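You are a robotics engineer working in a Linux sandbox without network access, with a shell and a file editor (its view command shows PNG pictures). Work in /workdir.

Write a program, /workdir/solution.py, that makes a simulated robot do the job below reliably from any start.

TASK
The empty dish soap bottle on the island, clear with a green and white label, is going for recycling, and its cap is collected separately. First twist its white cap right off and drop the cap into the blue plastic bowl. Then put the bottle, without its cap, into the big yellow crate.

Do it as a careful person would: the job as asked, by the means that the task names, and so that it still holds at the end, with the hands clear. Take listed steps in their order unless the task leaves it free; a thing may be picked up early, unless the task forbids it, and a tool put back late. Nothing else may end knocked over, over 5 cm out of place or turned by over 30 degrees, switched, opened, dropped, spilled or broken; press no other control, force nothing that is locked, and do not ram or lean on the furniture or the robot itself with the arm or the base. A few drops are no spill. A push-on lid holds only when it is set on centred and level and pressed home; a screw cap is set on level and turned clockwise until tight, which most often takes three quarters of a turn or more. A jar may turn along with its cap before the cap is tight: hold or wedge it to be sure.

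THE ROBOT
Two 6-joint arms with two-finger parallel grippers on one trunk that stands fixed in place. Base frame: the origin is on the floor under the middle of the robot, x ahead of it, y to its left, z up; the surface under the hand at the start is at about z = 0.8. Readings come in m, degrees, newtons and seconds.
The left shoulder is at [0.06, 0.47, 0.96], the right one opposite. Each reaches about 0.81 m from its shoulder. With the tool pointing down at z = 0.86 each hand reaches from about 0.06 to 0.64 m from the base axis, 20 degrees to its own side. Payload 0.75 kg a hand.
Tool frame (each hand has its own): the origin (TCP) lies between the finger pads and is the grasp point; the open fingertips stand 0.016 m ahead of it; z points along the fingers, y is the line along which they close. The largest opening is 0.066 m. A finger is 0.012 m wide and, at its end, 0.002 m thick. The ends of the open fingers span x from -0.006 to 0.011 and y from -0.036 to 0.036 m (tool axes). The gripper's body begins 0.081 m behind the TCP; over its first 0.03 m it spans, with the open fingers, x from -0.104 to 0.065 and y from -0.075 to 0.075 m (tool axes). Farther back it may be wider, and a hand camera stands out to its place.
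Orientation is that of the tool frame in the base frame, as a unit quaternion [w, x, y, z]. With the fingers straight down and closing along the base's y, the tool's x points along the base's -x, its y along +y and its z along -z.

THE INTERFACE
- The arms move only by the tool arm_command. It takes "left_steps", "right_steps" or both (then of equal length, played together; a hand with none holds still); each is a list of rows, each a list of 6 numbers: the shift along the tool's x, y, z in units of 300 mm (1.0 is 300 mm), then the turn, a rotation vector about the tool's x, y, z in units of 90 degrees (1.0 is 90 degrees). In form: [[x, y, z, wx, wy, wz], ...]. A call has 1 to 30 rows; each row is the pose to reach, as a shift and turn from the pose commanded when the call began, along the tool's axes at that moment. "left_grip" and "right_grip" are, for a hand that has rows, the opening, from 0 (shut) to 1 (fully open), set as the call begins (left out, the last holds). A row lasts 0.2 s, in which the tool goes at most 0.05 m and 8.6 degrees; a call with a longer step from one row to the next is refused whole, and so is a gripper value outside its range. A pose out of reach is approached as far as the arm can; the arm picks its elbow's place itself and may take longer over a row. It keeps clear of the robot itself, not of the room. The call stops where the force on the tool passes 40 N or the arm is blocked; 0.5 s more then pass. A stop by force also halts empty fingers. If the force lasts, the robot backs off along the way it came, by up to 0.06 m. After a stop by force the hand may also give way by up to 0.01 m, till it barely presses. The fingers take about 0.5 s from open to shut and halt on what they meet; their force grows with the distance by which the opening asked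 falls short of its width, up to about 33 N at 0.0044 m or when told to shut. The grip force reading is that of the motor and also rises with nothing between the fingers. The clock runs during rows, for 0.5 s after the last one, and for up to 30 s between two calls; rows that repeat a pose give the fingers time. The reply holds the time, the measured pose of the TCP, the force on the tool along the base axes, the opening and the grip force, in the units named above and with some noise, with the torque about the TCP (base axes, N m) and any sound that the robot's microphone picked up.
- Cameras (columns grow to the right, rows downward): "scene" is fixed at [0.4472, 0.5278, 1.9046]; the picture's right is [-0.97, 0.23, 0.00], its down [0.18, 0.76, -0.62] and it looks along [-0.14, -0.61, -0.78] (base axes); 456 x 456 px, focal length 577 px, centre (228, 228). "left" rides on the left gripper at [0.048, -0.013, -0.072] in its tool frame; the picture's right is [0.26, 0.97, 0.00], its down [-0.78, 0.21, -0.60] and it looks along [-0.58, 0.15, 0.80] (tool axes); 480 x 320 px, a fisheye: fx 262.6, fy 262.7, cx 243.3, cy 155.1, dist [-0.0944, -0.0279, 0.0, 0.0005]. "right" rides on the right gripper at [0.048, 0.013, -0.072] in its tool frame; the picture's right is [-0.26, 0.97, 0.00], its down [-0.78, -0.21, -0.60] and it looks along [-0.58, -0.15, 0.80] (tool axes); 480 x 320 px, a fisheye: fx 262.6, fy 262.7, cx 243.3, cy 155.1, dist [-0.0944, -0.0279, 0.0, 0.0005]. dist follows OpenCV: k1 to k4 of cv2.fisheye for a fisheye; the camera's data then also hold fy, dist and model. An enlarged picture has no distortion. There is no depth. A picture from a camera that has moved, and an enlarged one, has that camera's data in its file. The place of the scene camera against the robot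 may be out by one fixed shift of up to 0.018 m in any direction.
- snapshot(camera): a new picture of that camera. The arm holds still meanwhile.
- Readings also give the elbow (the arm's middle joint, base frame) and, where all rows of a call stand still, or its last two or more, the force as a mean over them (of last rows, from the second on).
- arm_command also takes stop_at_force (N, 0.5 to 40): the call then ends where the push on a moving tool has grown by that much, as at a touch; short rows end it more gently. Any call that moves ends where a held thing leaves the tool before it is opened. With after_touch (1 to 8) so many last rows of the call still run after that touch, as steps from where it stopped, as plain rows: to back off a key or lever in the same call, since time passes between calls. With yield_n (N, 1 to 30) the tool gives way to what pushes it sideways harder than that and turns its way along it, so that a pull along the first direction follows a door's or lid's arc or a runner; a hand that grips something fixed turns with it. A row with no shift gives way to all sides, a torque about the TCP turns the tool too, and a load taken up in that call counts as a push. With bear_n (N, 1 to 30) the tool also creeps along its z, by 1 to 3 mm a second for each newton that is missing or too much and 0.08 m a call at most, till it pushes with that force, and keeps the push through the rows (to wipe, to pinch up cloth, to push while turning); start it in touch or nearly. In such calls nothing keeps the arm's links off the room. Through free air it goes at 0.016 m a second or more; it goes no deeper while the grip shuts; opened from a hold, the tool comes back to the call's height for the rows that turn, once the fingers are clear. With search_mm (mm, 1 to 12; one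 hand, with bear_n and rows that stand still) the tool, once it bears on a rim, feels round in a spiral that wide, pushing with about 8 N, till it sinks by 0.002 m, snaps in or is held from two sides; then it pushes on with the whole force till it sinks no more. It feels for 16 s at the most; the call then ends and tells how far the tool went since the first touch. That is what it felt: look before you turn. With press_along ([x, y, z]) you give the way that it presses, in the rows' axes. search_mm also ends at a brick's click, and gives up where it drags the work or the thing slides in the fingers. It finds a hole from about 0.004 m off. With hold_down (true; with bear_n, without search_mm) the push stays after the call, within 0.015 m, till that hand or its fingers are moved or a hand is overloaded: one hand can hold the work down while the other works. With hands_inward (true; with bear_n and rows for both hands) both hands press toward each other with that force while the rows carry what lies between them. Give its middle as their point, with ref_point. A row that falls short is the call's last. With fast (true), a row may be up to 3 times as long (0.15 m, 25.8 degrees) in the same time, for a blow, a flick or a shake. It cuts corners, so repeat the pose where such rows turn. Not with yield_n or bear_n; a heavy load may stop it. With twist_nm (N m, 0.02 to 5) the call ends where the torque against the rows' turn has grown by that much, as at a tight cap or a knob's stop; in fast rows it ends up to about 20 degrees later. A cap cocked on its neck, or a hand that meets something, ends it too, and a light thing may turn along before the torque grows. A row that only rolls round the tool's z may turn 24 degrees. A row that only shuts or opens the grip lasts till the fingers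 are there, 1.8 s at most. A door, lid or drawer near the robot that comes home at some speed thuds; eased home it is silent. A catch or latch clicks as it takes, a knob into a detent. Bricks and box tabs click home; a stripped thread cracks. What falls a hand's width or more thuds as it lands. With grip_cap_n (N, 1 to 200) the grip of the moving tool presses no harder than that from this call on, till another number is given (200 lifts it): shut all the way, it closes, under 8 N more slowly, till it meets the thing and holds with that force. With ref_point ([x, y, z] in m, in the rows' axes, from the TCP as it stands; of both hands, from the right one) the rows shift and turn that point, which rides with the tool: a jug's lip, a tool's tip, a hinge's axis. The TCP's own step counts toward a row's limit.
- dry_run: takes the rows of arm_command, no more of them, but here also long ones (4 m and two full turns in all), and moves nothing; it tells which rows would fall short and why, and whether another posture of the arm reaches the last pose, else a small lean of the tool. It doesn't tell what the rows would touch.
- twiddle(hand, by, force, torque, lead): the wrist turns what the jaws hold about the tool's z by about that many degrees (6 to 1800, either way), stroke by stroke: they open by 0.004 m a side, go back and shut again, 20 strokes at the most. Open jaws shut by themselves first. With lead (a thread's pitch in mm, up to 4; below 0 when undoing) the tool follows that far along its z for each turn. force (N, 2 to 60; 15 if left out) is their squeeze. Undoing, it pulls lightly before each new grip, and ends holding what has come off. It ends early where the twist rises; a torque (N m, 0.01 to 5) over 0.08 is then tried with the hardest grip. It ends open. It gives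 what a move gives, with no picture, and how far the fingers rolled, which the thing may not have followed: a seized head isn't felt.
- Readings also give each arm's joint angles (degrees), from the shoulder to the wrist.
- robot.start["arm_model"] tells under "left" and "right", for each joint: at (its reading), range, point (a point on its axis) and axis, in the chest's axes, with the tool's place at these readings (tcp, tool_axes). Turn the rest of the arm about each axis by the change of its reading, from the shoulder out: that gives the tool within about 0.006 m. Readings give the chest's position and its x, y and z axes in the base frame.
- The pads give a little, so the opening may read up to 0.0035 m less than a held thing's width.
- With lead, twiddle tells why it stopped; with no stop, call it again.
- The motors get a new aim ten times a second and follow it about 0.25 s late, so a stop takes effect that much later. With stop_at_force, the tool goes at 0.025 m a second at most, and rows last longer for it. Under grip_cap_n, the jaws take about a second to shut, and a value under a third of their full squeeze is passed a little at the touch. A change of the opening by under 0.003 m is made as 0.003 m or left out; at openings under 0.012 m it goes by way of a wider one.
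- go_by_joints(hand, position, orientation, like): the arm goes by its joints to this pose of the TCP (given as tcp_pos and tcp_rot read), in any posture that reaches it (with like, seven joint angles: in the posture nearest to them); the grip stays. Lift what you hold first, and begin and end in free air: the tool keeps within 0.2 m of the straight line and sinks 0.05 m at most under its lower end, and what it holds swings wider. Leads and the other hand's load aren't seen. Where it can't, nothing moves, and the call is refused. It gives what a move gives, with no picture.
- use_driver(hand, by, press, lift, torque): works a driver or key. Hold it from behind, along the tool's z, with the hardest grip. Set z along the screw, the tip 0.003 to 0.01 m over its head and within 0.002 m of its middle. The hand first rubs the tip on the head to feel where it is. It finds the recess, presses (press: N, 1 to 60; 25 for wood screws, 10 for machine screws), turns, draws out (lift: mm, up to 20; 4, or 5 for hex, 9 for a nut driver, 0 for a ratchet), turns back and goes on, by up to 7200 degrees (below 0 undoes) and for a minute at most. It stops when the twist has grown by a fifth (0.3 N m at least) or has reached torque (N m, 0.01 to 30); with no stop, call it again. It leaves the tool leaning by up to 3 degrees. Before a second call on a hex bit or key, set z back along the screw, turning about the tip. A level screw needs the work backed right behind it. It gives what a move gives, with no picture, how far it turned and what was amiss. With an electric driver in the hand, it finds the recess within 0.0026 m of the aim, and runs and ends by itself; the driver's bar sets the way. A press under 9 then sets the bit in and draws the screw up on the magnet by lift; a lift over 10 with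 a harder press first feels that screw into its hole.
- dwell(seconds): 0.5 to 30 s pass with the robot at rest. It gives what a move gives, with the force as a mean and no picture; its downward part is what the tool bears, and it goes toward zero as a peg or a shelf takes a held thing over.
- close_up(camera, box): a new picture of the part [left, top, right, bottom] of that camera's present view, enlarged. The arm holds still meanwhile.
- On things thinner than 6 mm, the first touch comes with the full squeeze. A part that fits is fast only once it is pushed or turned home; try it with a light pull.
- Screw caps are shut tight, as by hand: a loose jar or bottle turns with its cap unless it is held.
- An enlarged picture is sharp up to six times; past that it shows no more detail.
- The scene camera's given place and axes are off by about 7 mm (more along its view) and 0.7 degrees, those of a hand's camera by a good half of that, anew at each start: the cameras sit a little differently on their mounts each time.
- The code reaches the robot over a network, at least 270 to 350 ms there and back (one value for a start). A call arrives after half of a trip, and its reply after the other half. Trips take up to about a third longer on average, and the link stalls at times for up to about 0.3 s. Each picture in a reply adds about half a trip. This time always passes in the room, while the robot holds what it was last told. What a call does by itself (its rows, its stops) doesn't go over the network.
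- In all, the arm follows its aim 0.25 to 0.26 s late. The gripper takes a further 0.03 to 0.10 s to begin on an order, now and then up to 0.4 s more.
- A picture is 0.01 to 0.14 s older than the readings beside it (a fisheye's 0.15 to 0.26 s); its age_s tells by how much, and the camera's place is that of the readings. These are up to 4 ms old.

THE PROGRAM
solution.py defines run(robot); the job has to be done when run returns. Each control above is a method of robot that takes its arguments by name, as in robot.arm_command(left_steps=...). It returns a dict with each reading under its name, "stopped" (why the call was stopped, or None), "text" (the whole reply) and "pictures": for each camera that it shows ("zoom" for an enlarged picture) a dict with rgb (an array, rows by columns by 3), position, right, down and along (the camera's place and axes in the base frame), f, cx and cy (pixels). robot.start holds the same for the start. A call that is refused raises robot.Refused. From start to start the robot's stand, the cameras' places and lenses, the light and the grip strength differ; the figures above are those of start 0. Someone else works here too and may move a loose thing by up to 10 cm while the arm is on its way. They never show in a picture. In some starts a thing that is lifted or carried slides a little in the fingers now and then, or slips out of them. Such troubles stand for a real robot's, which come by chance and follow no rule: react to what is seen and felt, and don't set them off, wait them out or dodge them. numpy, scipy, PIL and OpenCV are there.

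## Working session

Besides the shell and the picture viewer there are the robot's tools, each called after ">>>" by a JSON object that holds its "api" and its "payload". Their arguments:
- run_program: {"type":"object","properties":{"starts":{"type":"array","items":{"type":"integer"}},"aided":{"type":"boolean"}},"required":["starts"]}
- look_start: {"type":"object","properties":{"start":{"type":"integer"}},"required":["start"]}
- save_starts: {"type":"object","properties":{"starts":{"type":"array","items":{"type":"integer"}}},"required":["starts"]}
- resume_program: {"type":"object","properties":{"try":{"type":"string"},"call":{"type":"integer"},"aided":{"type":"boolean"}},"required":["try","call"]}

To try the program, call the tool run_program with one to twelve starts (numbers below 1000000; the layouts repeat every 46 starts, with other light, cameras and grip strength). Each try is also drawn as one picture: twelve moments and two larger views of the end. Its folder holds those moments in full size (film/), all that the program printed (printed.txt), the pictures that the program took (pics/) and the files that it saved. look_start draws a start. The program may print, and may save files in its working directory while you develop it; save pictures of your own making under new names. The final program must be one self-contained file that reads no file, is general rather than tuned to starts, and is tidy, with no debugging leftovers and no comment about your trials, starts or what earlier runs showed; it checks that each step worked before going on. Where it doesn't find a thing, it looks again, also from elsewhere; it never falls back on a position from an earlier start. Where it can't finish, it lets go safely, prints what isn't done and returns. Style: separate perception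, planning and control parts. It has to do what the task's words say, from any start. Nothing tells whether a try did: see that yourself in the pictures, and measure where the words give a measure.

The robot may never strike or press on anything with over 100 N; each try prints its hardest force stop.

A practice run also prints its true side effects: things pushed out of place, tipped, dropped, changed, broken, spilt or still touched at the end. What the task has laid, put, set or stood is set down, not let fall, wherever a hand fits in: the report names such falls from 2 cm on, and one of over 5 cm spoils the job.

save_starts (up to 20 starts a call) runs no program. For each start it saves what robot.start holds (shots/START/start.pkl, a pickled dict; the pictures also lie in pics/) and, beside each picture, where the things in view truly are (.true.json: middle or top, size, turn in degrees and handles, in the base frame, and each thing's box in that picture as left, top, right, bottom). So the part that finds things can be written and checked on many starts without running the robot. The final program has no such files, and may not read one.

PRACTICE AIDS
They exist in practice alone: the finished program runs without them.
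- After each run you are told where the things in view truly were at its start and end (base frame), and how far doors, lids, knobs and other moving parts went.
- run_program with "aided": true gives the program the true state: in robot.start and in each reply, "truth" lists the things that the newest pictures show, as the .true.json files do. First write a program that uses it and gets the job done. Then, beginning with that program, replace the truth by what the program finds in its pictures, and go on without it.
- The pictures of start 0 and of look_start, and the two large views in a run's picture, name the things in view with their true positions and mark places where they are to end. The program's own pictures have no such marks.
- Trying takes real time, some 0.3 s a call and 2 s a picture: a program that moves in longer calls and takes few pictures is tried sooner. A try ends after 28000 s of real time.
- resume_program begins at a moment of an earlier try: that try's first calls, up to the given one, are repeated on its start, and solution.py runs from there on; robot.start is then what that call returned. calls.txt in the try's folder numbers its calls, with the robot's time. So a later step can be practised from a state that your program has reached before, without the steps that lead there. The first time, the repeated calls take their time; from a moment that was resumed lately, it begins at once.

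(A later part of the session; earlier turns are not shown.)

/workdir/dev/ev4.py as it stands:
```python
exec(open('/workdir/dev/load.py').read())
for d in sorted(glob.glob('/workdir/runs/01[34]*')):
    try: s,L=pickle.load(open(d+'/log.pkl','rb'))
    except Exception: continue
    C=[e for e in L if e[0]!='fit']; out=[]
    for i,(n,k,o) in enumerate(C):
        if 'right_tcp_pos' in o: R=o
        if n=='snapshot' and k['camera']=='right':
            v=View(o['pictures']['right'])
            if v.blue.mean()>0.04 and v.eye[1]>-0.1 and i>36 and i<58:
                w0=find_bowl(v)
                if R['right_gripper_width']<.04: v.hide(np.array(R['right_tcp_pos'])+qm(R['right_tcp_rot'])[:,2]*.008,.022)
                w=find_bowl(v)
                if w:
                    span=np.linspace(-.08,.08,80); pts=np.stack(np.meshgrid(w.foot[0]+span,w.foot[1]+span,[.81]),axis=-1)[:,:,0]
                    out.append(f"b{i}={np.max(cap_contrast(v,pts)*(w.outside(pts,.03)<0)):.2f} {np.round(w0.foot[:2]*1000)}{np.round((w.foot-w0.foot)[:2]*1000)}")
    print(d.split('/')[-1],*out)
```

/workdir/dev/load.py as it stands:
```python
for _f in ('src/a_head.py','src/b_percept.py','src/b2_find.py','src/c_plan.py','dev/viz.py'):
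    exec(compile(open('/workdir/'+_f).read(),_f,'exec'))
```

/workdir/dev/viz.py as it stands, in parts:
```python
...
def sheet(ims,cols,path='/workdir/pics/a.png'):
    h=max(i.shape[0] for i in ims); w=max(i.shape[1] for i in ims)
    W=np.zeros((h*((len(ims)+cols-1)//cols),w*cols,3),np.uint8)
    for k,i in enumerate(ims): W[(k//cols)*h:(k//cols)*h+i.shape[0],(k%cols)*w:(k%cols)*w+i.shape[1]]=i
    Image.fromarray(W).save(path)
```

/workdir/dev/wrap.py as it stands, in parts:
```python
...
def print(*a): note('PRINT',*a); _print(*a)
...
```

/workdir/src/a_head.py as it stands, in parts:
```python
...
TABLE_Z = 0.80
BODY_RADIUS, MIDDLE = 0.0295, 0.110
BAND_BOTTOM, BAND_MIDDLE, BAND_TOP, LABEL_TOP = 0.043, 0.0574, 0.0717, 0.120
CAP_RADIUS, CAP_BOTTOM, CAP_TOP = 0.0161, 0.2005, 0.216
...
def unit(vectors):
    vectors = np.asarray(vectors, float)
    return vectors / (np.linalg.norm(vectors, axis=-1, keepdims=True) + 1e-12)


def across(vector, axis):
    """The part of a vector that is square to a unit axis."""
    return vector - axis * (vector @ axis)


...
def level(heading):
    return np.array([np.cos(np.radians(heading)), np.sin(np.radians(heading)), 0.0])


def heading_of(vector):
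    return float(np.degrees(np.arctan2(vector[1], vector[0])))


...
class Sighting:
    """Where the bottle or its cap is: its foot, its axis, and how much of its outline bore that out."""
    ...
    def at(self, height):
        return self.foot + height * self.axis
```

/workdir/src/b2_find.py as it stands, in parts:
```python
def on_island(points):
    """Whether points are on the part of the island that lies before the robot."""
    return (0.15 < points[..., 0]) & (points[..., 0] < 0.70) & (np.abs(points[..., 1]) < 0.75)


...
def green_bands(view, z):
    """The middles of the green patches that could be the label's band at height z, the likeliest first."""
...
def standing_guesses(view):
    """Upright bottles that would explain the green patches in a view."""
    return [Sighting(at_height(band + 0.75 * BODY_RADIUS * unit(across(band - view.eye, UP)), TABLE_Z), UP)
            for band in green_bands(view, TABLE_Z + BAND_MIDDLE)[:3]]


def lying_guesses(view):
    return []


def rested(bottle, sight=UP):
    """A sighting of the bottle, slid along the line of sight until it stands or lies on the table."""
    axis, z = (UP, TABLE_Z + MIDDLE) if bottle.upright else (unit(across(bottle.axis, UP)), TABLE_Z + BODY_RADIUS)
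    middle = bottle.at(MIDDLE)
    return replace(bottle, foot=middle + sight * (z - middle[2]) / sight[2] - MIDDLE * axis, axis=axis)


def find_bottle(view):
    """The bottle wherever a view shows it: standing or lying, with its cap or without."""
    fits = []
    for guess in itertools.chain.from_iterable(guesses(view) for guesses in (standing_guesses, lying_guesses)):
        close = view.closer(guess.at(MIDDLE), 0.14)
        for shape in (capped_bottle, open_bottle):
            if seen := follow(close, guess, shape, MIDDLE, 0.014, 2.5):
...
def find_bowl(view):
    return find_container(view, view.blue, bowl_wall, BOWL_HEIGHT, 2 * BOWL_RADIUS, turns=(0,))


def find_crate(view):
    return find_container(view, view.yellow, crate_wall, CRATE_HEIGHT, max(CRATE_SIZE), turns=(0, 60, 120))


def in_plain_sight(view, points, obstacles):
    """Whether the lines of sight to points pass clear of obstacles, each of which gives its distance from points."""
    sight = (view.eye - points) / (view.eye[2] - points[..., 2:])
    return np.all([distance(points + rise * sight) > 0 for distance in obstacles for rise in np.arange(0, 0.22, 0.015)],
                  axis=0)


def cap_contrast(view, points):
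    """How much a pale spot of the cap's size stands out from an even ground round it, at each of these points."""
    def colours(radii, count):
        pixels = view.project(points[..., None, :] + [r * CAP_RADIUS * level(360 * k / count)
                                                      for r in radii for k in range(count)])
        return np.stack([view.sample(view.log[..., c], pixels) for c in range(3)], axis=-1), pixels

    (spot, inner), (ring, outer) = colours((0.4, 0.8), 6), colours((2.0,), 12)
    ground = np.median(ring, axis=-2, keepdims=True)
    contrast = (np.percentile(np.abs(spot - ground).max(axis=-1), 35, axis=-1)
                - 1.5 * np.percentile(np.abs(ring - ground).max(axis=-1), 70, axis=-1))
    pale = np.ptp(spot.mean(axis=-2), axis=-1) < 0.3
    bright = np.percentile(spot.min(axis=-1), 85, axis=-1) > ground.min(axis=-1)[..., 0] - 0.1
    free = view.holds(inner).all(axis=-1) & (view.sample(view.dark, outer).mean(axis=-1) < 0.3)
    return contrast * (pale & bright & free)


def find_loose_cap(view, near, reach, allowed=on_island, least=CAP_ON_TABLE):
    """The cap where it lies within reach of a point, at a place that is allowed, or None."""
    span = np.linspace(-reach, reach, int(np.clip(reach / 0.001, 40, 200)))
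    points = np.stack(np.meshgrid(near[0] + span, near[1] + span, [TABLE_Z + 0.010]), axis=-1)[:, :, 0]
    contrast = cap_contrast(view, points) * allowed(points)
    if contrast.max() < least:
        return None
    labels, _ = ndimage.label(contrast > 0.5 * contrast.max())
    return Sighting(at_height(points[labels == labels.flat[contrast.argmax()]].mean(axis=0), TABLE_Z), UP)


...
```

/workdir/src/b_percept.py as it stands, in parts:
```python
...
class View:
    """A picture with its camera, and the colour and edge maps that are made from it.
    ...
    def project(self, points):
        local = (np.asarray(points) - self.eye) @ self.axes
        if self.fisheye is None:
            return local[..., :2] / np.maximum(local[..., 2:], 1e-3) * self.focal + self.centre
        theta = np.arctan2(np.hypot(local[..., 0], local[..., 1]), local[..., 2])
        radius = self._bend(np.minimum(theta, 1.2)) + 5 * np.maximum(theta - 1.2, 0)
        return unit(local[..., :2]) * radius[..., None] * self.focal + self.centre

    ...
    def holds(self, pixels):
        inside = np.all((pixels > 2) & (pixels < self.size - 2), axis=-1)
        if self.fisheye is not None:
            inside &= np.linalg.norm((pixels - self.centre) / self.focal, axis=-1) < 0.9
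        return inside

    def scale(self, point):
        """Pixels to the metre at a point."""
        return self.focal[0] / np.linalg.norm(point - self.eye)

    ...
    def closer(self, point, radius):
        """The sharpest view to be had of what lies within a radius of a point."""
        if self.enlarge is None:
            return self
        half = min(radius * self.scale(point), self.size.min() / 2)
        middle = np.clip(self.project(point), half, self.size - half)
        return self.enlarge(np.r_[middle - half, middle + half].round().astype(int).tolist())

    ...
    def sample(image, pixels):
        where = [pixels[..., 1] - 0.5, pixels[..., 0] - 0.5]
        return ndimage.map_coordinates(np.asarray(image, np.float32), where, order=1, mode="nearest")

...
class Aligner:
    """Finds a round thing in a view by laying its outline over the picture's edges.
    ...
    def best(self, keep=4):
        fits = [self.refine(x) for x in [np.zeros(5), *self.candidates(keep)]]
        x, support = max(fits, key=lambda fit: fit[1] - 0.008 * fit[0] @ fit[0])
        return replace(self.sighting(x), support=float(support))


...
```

View /workdir/pics/a.png

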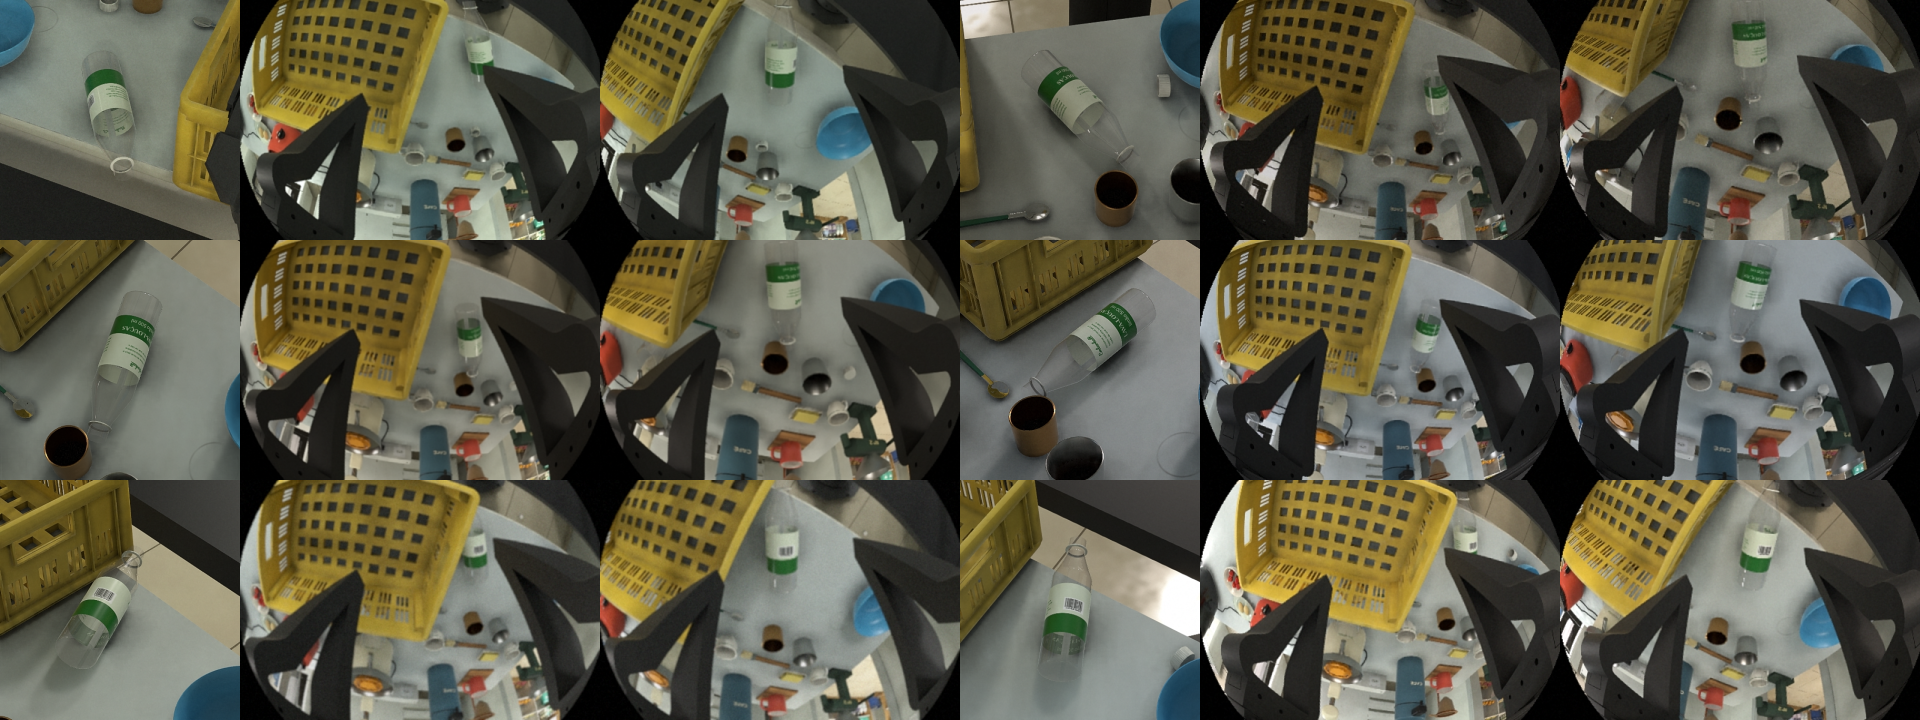

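```bash
cd /workdir && python3 - <<'EOF'
p='/workdir/src/b2_find.py'; s=open(p).read()
s=s.replace('''def lying_guesses(view):
    return []
''','''def lying_guesses(view):
    """Lying bottles that would explain the green patches in a view, either way round, by the patches' shape."""
    def greenness(band, heading):
        axis = level(heading)
        near = unit(across(view.eye - band, axis))
        turns = np.radians(np.linspace(-60, 60, 9))[:, None]
        skin = band + BODY_RADIUS * (np.cos(turns) * near + np.sin(turns) * np.cross(axis, near))
        pixels = view.project(skin + np.linspace(BAND_BOTTOM, BAND_TOP, 5)[:, None, None] * axis - BAND_MIDDLE * axis)
        return view.sample(view.green, pixels - pixels.mean(axis=(0, 1)) + view.project(band)).mean()

    guesses = []
    for band in green_bands(view, TABLE_Z + 1.7 * BODY_RADIUS)[:2]:
        axis = level(max(range(0, 180, 5), key=partial(greenness, band)))
        middle = band - 0.7 * BODY_RADIUS * unit(across(view.eye - band, axis))
        guesses += [rested(Sighting(middle - BAND_MIDDLE * way, way)) for way in (axis, -axis)]
    return guesses
''')
open(p,'w').write(s)
EOF
cat > dev/ev6.py <<'EOF'
exec(open('/workdir/dev/load.py').read())
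ims=[]
for st in (18,20,22,24,27,29):
    s,L=pickle.load(open(f'runs/016_start{st}/log.pkl','rb')); C=[e for e in L if e[0]!='fit']
    D=[i for i,e in enumerate(C) if e[0]=='dwell']
    E=[e for e in C[D[1]:] if e[2].get('pictures')]
    T=np.array([t['centre'] for t in E[0][2]['truth'] if t['name']=='dish soap bottle'][0])
    P=[list(e[2]['pictures'].values())[0] for e in E]
    z=View(P[1])
    for k,v in [(0,View(P[0],lambda box:z))]+[(k,View(P[k])) for k in (2,3,4)]:
        t=time.time(); out=[]
        c=v.closer(T,.14)
        for nm,G in (('S',standing_guesses(v)),('L',lying_guesses(v))):
            for g in G:
                if np.linalg.norm((g.at(.057)-T)[:2])>.12: continue
                f=Aligner(c,open_bottle,g,MIDDLE if nm=='S' else BAND_TOP,.014,2.5 if nm=='S' else 8).best()
                out.append(f"{nm}{f.support:.2f}"+(f"(h{heading_of(g.axis):.0f}>{heading_of(f.axis):.0f} e{np.linalg.norm(f.at(.107)-T)*1000:.0f})" if nm=='L' else ''))
        print(st,k,*out,f'{time.time()-t:.1f}s')
EOF
python3 dev/ev6.py
```

```text
18 0 S0.31 L0.41(h30>32 e116) L0.93(h-150>-148 e13) 1.0s
18 2 S0.15 L0.36(h20>36 e97) L0.83(h-160>-150 e17) 0.9s
18 3 S0.30 L0.40(h30>30 e109) L0.69(h-150>-149 e15) 1.0s
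18 4 S0.15 L0.43(h35>31 e109) L0.85(h-145>-148 e15) 1.0s
20 0 S0.14 L0.86(h20>30 e11) L0.34(h-160>-151 e112) 0.8s
20 2 S0.49 L0.79(h35>28 e10) L0.26(h-145>-146 e88) 0.9s
20 3 S0.46 L0.78(h30>27 e8) L0.38(h-150>-153 e86) 0.9s
20 4 S0.40 L0.87(h15>29 e7) L0.55(h-165>-152 e94) 1.2s
22 0 S0.30 L0.92(h30>26 e10) L0.41(h-150>-154 e94) 0.9s
22 2 S0.33 L0.76(h30>26 e15) L0.45(h-150>-154 e76) 0.9s
22 3 S0.54 L0.69(h25>26 e24) L0.44(h-155>-154 e67) 0.8s
22 4 S0.33 L0.79(h35>27 e9) L0.60(h-145>-153 e89) 1.1s
24 0 S0.40 L0.91(h10>5 e20) L0.38(h-170>-168 e117) 1.1s
24 2 S0.45 L0.84(h15>8 e17) L0.67(h-165>-177 e107) 0.9s
24 3 S0.26 L0.35(h15>14 e19) L0.50(h-165>-177 e107) 0.9s
24 4 S0.46 L0.87(h20>7 e7) L0.61(h-160>-172 e94) 1.2s
27 0 S0.43 L0.38(h30>30 e106) L0.85(h-150>-151 e19) 1.2s
27 2 S0.23 L0.43(h35>21 e103) L0.65(h-145>-148 e29) 0.9s
27 3 S0.39 L0.50(h30>23 e128) L0.71(h-150>-151 e23) 0.9s
27 4 S0.25 L0.45(h35>31 e118) L0.78(h-145>-149 e16) 1.0s
29 0 S0.34 L0.52(h30>26 e106) L0.85(h-150>-153 e14) 1.3s
29 2 0.0s
29 3 S0.22 L0.43(h25>26 e94) L0.81(h-155>-154 e26) 0.9s
29 4 S0.23 L0.46(h35>27 e105) L0.86(h-145>-154 e20) 1.1s
```

```bash
cd /workdir && python3 - <<'EOF'
exec(open('/workdir/dev/load.py').read())
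ims=[]
for st,T in ((20,[0.43,-0.022,0.816]),(22,[0.588,0.062,0.808]),(29,[0.326,0.022,0.816]),(24,[0.649,0.104,0.816])):
    s,L=pickle.load(open(f'runs/016_start{st}/log.pkl','rb')); C=[e for e in L if e[0]!='fit']
    D=[i for i,e in enumerate(C) if e[0]=='dwell']; row=[]
    for i,e in enumerate(C):
        if i>D[0] and e[2].get('pictures'):
            v=View(list(e[2]['pictures'].values())[0]); p=v.project(np.array(T))
            if v.holds(p) and not v.dark[int(p[1]),int(p[0])]:
                r=int(max(.07*v.scale(np.array(T)),20)); big=np.pad(v.rgb,((r,r),(r,r),(0,0)))
                im=cv2.resize(big[int(p[1]):int(p[1])+2*r,int(p[0]):int(p[0])+2*r],(190,190),interpolation=cv2.INTER_CUBIC)
                cv2.putText(im,f"{st}:{i} {e[0][:2]} {e[1]['camera'][0]}",(3,12),0,0.4,(255,255,0),1); row.append(im)
    ims+= (row+[np.zeros((190,190,3),np.uint8)]*8)[:8]
sheet(ims,8)
EOF
```

```text
(no output)
```

View /workdir/pics/a.png

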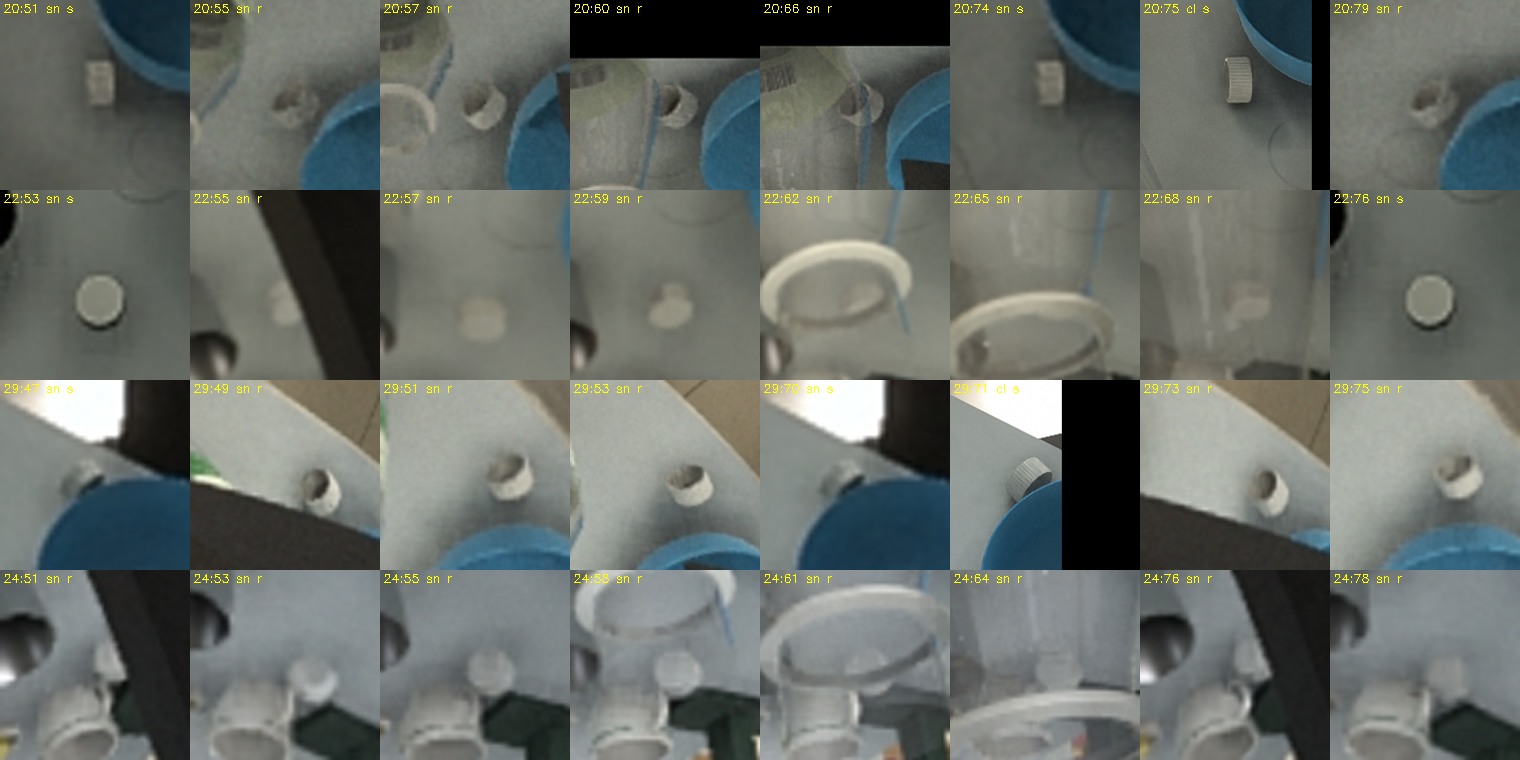

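```bash
cd /workdir && python3 - <<'EOF'
p='/workdir/src/b2_find.py'; s=open(p).read()
a=s.index("def cap_contrast("); b=s.index("def find_loose_cap(")
s=s[:a]+'''def cap_contrast(view, points):
    """How much warmer in tint than all round it a pale spot of the cap's size is, at each of these points."""
    def circles(radii, count):
        offsets = [radius * CAP_RADIUS * level(360 * k / count) for radius in radii for k in range(count)]
        return view.project(points[..., None, :] + offsets)

    spot, ring = circles((0.25, 0.55), 6), circles((1.8,), 12)
    warmth = cv2.GaussianBlur(view.log[..., 0] - view.log[..., 2], (0, 0), 1.0)
    hidden = (view.sample(view.dark & ~view.blue, ring) > 0.5) | ~view.holds(ring)
    ground = np.sort(np.where(hidden, -1, view.sample(warmth, ring)), axis=-1)[..., -2]
    pale = view.sample((np.ptp(view.log, axis=2) < 0.3) & (view.log.max(axis=2) > np.log(60)), spot).mean(axis=-1) > 0.8
    contrast = np.percentile(view.sample(warmth, spot), 25, axis=-1) - ground
    return contrast * (pale & view.holds(spot).all(axis=-1) & (hidden.mean(axis=-1) < 0.3))


'''+s[b:]
open(p,'w').write(s)
EOF
cat > dev/ev7.py <<'EOF'
exec(open('/workdir/dev/load.py').read())
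from functools import partial
for st,T in ((20,[0.43,-0.022,0.816]),(22,[0.588,0.062,0.808]),(29,[0.326,0.022,0.816]),(24,[0.649,0.104,0.816]),(27,[9,9,9]),(18,[9,9,9])):
    s,L=pickle.load(open(f'runs/016_start{st}/log.pkl','rb')); C=[e for e in L if e[0]!='fit']
    D=[i for i,e in enumerate(C) if e[0]=='dwell']
    for i in [i for i in range(D[0],D[0]+10) if C[i][2].get('pictures')][:4]:
        v=View(list(C[i][2]['pictures'].values())[0])
        if i==D[0]+1:
            B=[b for b in standing_guesses(v) if b.foot[0]<.45][0]; W=find_bowl(v); K=find_crate(v); ob=[partial(bottle_distance,B),W.distance,K.distance]
        span=np.linspace(-.3,.3,200); pts=np.stack(np.meshgrid(B.foot[0]+span,B.foot[1]+span,[.812]),axis=-1)[:,:,0]
        c=cap_contrast(v,pts)*on_island(pts); near=np.linalg.norm(pts-T,axis=-1)<.035
        f=c*~near*(pts[...,0]<.56); f2=f*in_plain_sight(v,pts,ob)
        print(st,i,C[i][1]['camera'][0],f'true {(c*near).max():.3f}',f'{(c*near*in_plain_sight(v,pts,ob)).max():.3f}', 'false',f'{f.max():.3f}',f'{f2.max():.3f}',np.round(pts.reshape(-1,3)[f2.argmax()][:2],2))
EOF
python3 dev/ev7.py; python3 dev/ev4.py | sed -E 's/\[[^]]*\]//g' | cut -c1-90
```

```text
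20 51 s true 0.050 0.050 false 0.022 0.019 [0.23 0.05]
20 53 r true 0.000 0.000 false 0.059 0.034 [ 0.35 -0.18]
20 55 r true 0.052 0.052 false 0.033 0.017 [ 0.21 -0.18]
20 57 r true 0.070 0.070 false 0.038 0.012 [ 0.51 -0.04]
22 53 s true 0.057 0.057 false 0.030 0.023 [ 0.28 -0.01]
22 55 r true 0.016 0.016 false 0.006 0.006 [ 0.27 -0.22]
22 57 r true 0.033 0.033 false 0.025 0.008 [ 0.22 -0.11]
22 59 r true 0.042 0.042 false 0.030 0.004 [ 0.41 -0.17]
29 47 s true 0.017 0.017 false 0.026 0.012 [0.29 0.01]
29 49 r true 0.057 0.057 false 0.076 0.076 [0.32 0.06]
29 51 r true 0.071 0.071 false 0.035 0.035 [ 0.19 -0.15]
29 53 r true 0.076 0.076 false 0.042 0.042 [ 0.37 -0.09]
24 49 s true 0.000 0.000 false 0.022 0.010 [ 0.23 -0.07]
24 51 r true -0.000 -0.000 false 0.025 0.022 [0.26 0.14]
24 53 r true -0.000 -0.000 false 0.038 0.011 [ 0.55 -0.04]
24 55 r true 0.008 0.008 false 0.046 0.016 [ 0.51 -0.03]
27 49 s true 0.000 0.000 false 0.032 0.010 [ 0.27 -0.02]
27 51 r true -0.000 -0.000 false 0.135 0.075 [ 0.35 -0.13]
27 53 r true -0.000 -0.000 false 0.036 0.036 [0.22 0.18]
27 55 r true -0.000 -0.000 false 0.034 0.030 [ 0.41 -0.04]
18 49 s true -0.000 -0.000 false 0.017 0.016 [ 0.25 -0.14]
18 51 r true 0.000 0.000 false 0.036 0.036 [ 0.41 -0.16]
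18 53 r true -0.000 -0.000 false 0.032 0.032 [ 0.42 -0.17]
18 55 r true -0.000 -0.000 false 0.034 0.034 [ 0.45 -0.13]
013_start1 b48=0.00  b51=0.00  b54=0.80 
013_start3 b43=-0.00  b46=0.00 
013_start4 b51=0.00  b54=-0.00  b57=0.67 
013_start5
013_start6 b51=-0.00  b54=0.00  b57=0.83 
013_start7
014_start10 b43=0.00  b46=0.00  b50=0.80 
014_start11 b43=-0.00  b46=0.71  b50=0.78 
014_start12 b44=-0.00  b47=-0.00  b51=-0.00 
014_start13 b47=0.00  b50=0.00  b54=0.74 
014_start14 b43=0.00  b46=0.00  b50=0.79 
014_start15 b46=-0.00  b49=0.00  b53=0.84 
014_start16 b43=0.00  b46=0.00  b50=0.78 
014_start17 b45=-0.00  b48=0.00  b51=0.80 
014_start5
014_start7 b43=0.00  b46=0.00  b50=0.80  b56=0.81 
014_start8 b43=0.00  b46=0.00  b50=0.82 
014_start9 b42=-0.00  b45=0.00  b49=-0.00 
```

```bash
cd /workdir && ls && wc -l src/* && cat build.sh && cat src/a_head.py
```

```text
build.sh
dev
pics
runs
shots
solution.py
src
src_v1
start0
summ.py
  112 src/a_head.py
  204 src/b2_find.py
  338 src/b_percept.py
  190 src/c_plan.py
  182 src/d_control.py
  289 src/e_job.py
 1315 total
#!/bin/bash
cd /workdir
cat src/a_head.py src/b_percept.py src/b2_find.py src/c_plan.py src/d_control.py src/e_job.py > solution.py
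[ "$1" = final ] || cat dev/wrap.py >> solution.py
python3 -m py_compile solution.py && rm -rf __pycache__
"""Twist the cap off the dish soap bottle, drop it in the blue bowl and stand the bottle in the yellow crate.

The left hand holds the bottle from the side while the right hand unscrews the cap from above. The right hand
then takes the cap to the bowl and carries the bottle by its neck into the crate. Every grasp is aimed with the
hand's own camera, because the arms' readings are less exact than the room that the fingers have.

Parts: geometry, perception, planning, control, and the job's steps. Lengths are in metres, angles in degrees.
"""
import itertools
from collections.abc import Callable
from contextlib import suppress
from dataclasses import dataclass, replace
from functools import partial

import cv2
import numpy as np
from scipy import ndimage
from scipy.optimize import least_squares, minimize
from scipy.spatial.transform import Rotation

# The things' own measures. Heights on the bottle count from its foot.
TABLE_Z = 0.80
BODY_RADIUS, MIDDLE = 0.0295, 0.110
BAND_BOTTOM, BAND_MIDDLE, BAND_TOP, LABEL_TOP = 0.043, 0.0574, 0.0717, 0.120
CAP_RADIUS, CAP_BOTTOM, CAP_TOP = 0.0161, 0.2005, 0.216
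RING_INNER, RING_OUTER, RING_BOTTOM, RING_TOP = 0.0127, 0.0157, 0.195, 0.1971
BOWL_RADIUS, BOWL_HEIGHT = 0.080, 0.060
CRATE_SIZE, CRATE_HEIGHT, CRATE_FLOOR = (0.30, 0.40), 0.170, 0.012

UP = np.array([0.0, 0.0, 1.0])


# ------------------------------------------------------------------------------------------------ geometry

def unit(vectors):
    vectors = np.asarray(vectors, float)
    return vectors / (np.linalg.norm(vectors, axis=-1, keepdims=True) + 1e-12)


def across(vector, axis):
    """The part of a vector that is square to a unit axis."""
    return vector - axis * (vector @ axis)


def within(value, limits):
    return limits[0] < value < limits[1]


def rotation(vector):
    return Rotation.from_rotvec(vector, degrees=True).as_matrix()


def rotation_vector(matrix):
    return Rotation.from_matrix(matrix).as_rotvec(degrees=True)


def angle_between(a, b):
    return float(np.degrees(np.arccos(np.clip(unit(a) @ unit(b), -1, 1))))


def swing(a, b):
    """The smallest rotation that takes direction a to direction b."""
    return rotation(unit(np.cross(a, b)) * angle_between(a, b))


def at_height(point, z):
    return np.array([point[0], point[1], z])


def level(heading):
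    return np.array([np.cos(np.radians(heading)), np.sin(np.radians(heading)), 0.0])


def heading_of(vector):
    return float(np.degrees(np.arctan2(vector[1], vector[0])))


@dataclass
class Pose:
    """A tool's place and axes."""
    point: np.ndarray
    axes: np.ndarray

    def shifted(self, shift):
        return Pose(self.point + shift, self.axes)

    def backed(self, distance):
        return self.shifted(-distance * self.axes[:, 2])

    def rolled(self, angle):
        return Pose(self.point, self.axes @ rotation(angle * UP))

    def local(self, points):
        return (points - self.point) @ self.axes


@dataclass
class Sighting:
    """Where the bottle or its cap is: its foot, its axis, and how much of its outline bore that out."""
    foot: np.ndarray
    axis: np.ndarray
    support: float = 0.0
    capped: bool = False

    @property
    def upright(self):
        return self.axis[2] > 0.7

    def at(self, height):
        return self.foot + height * self.axis
```

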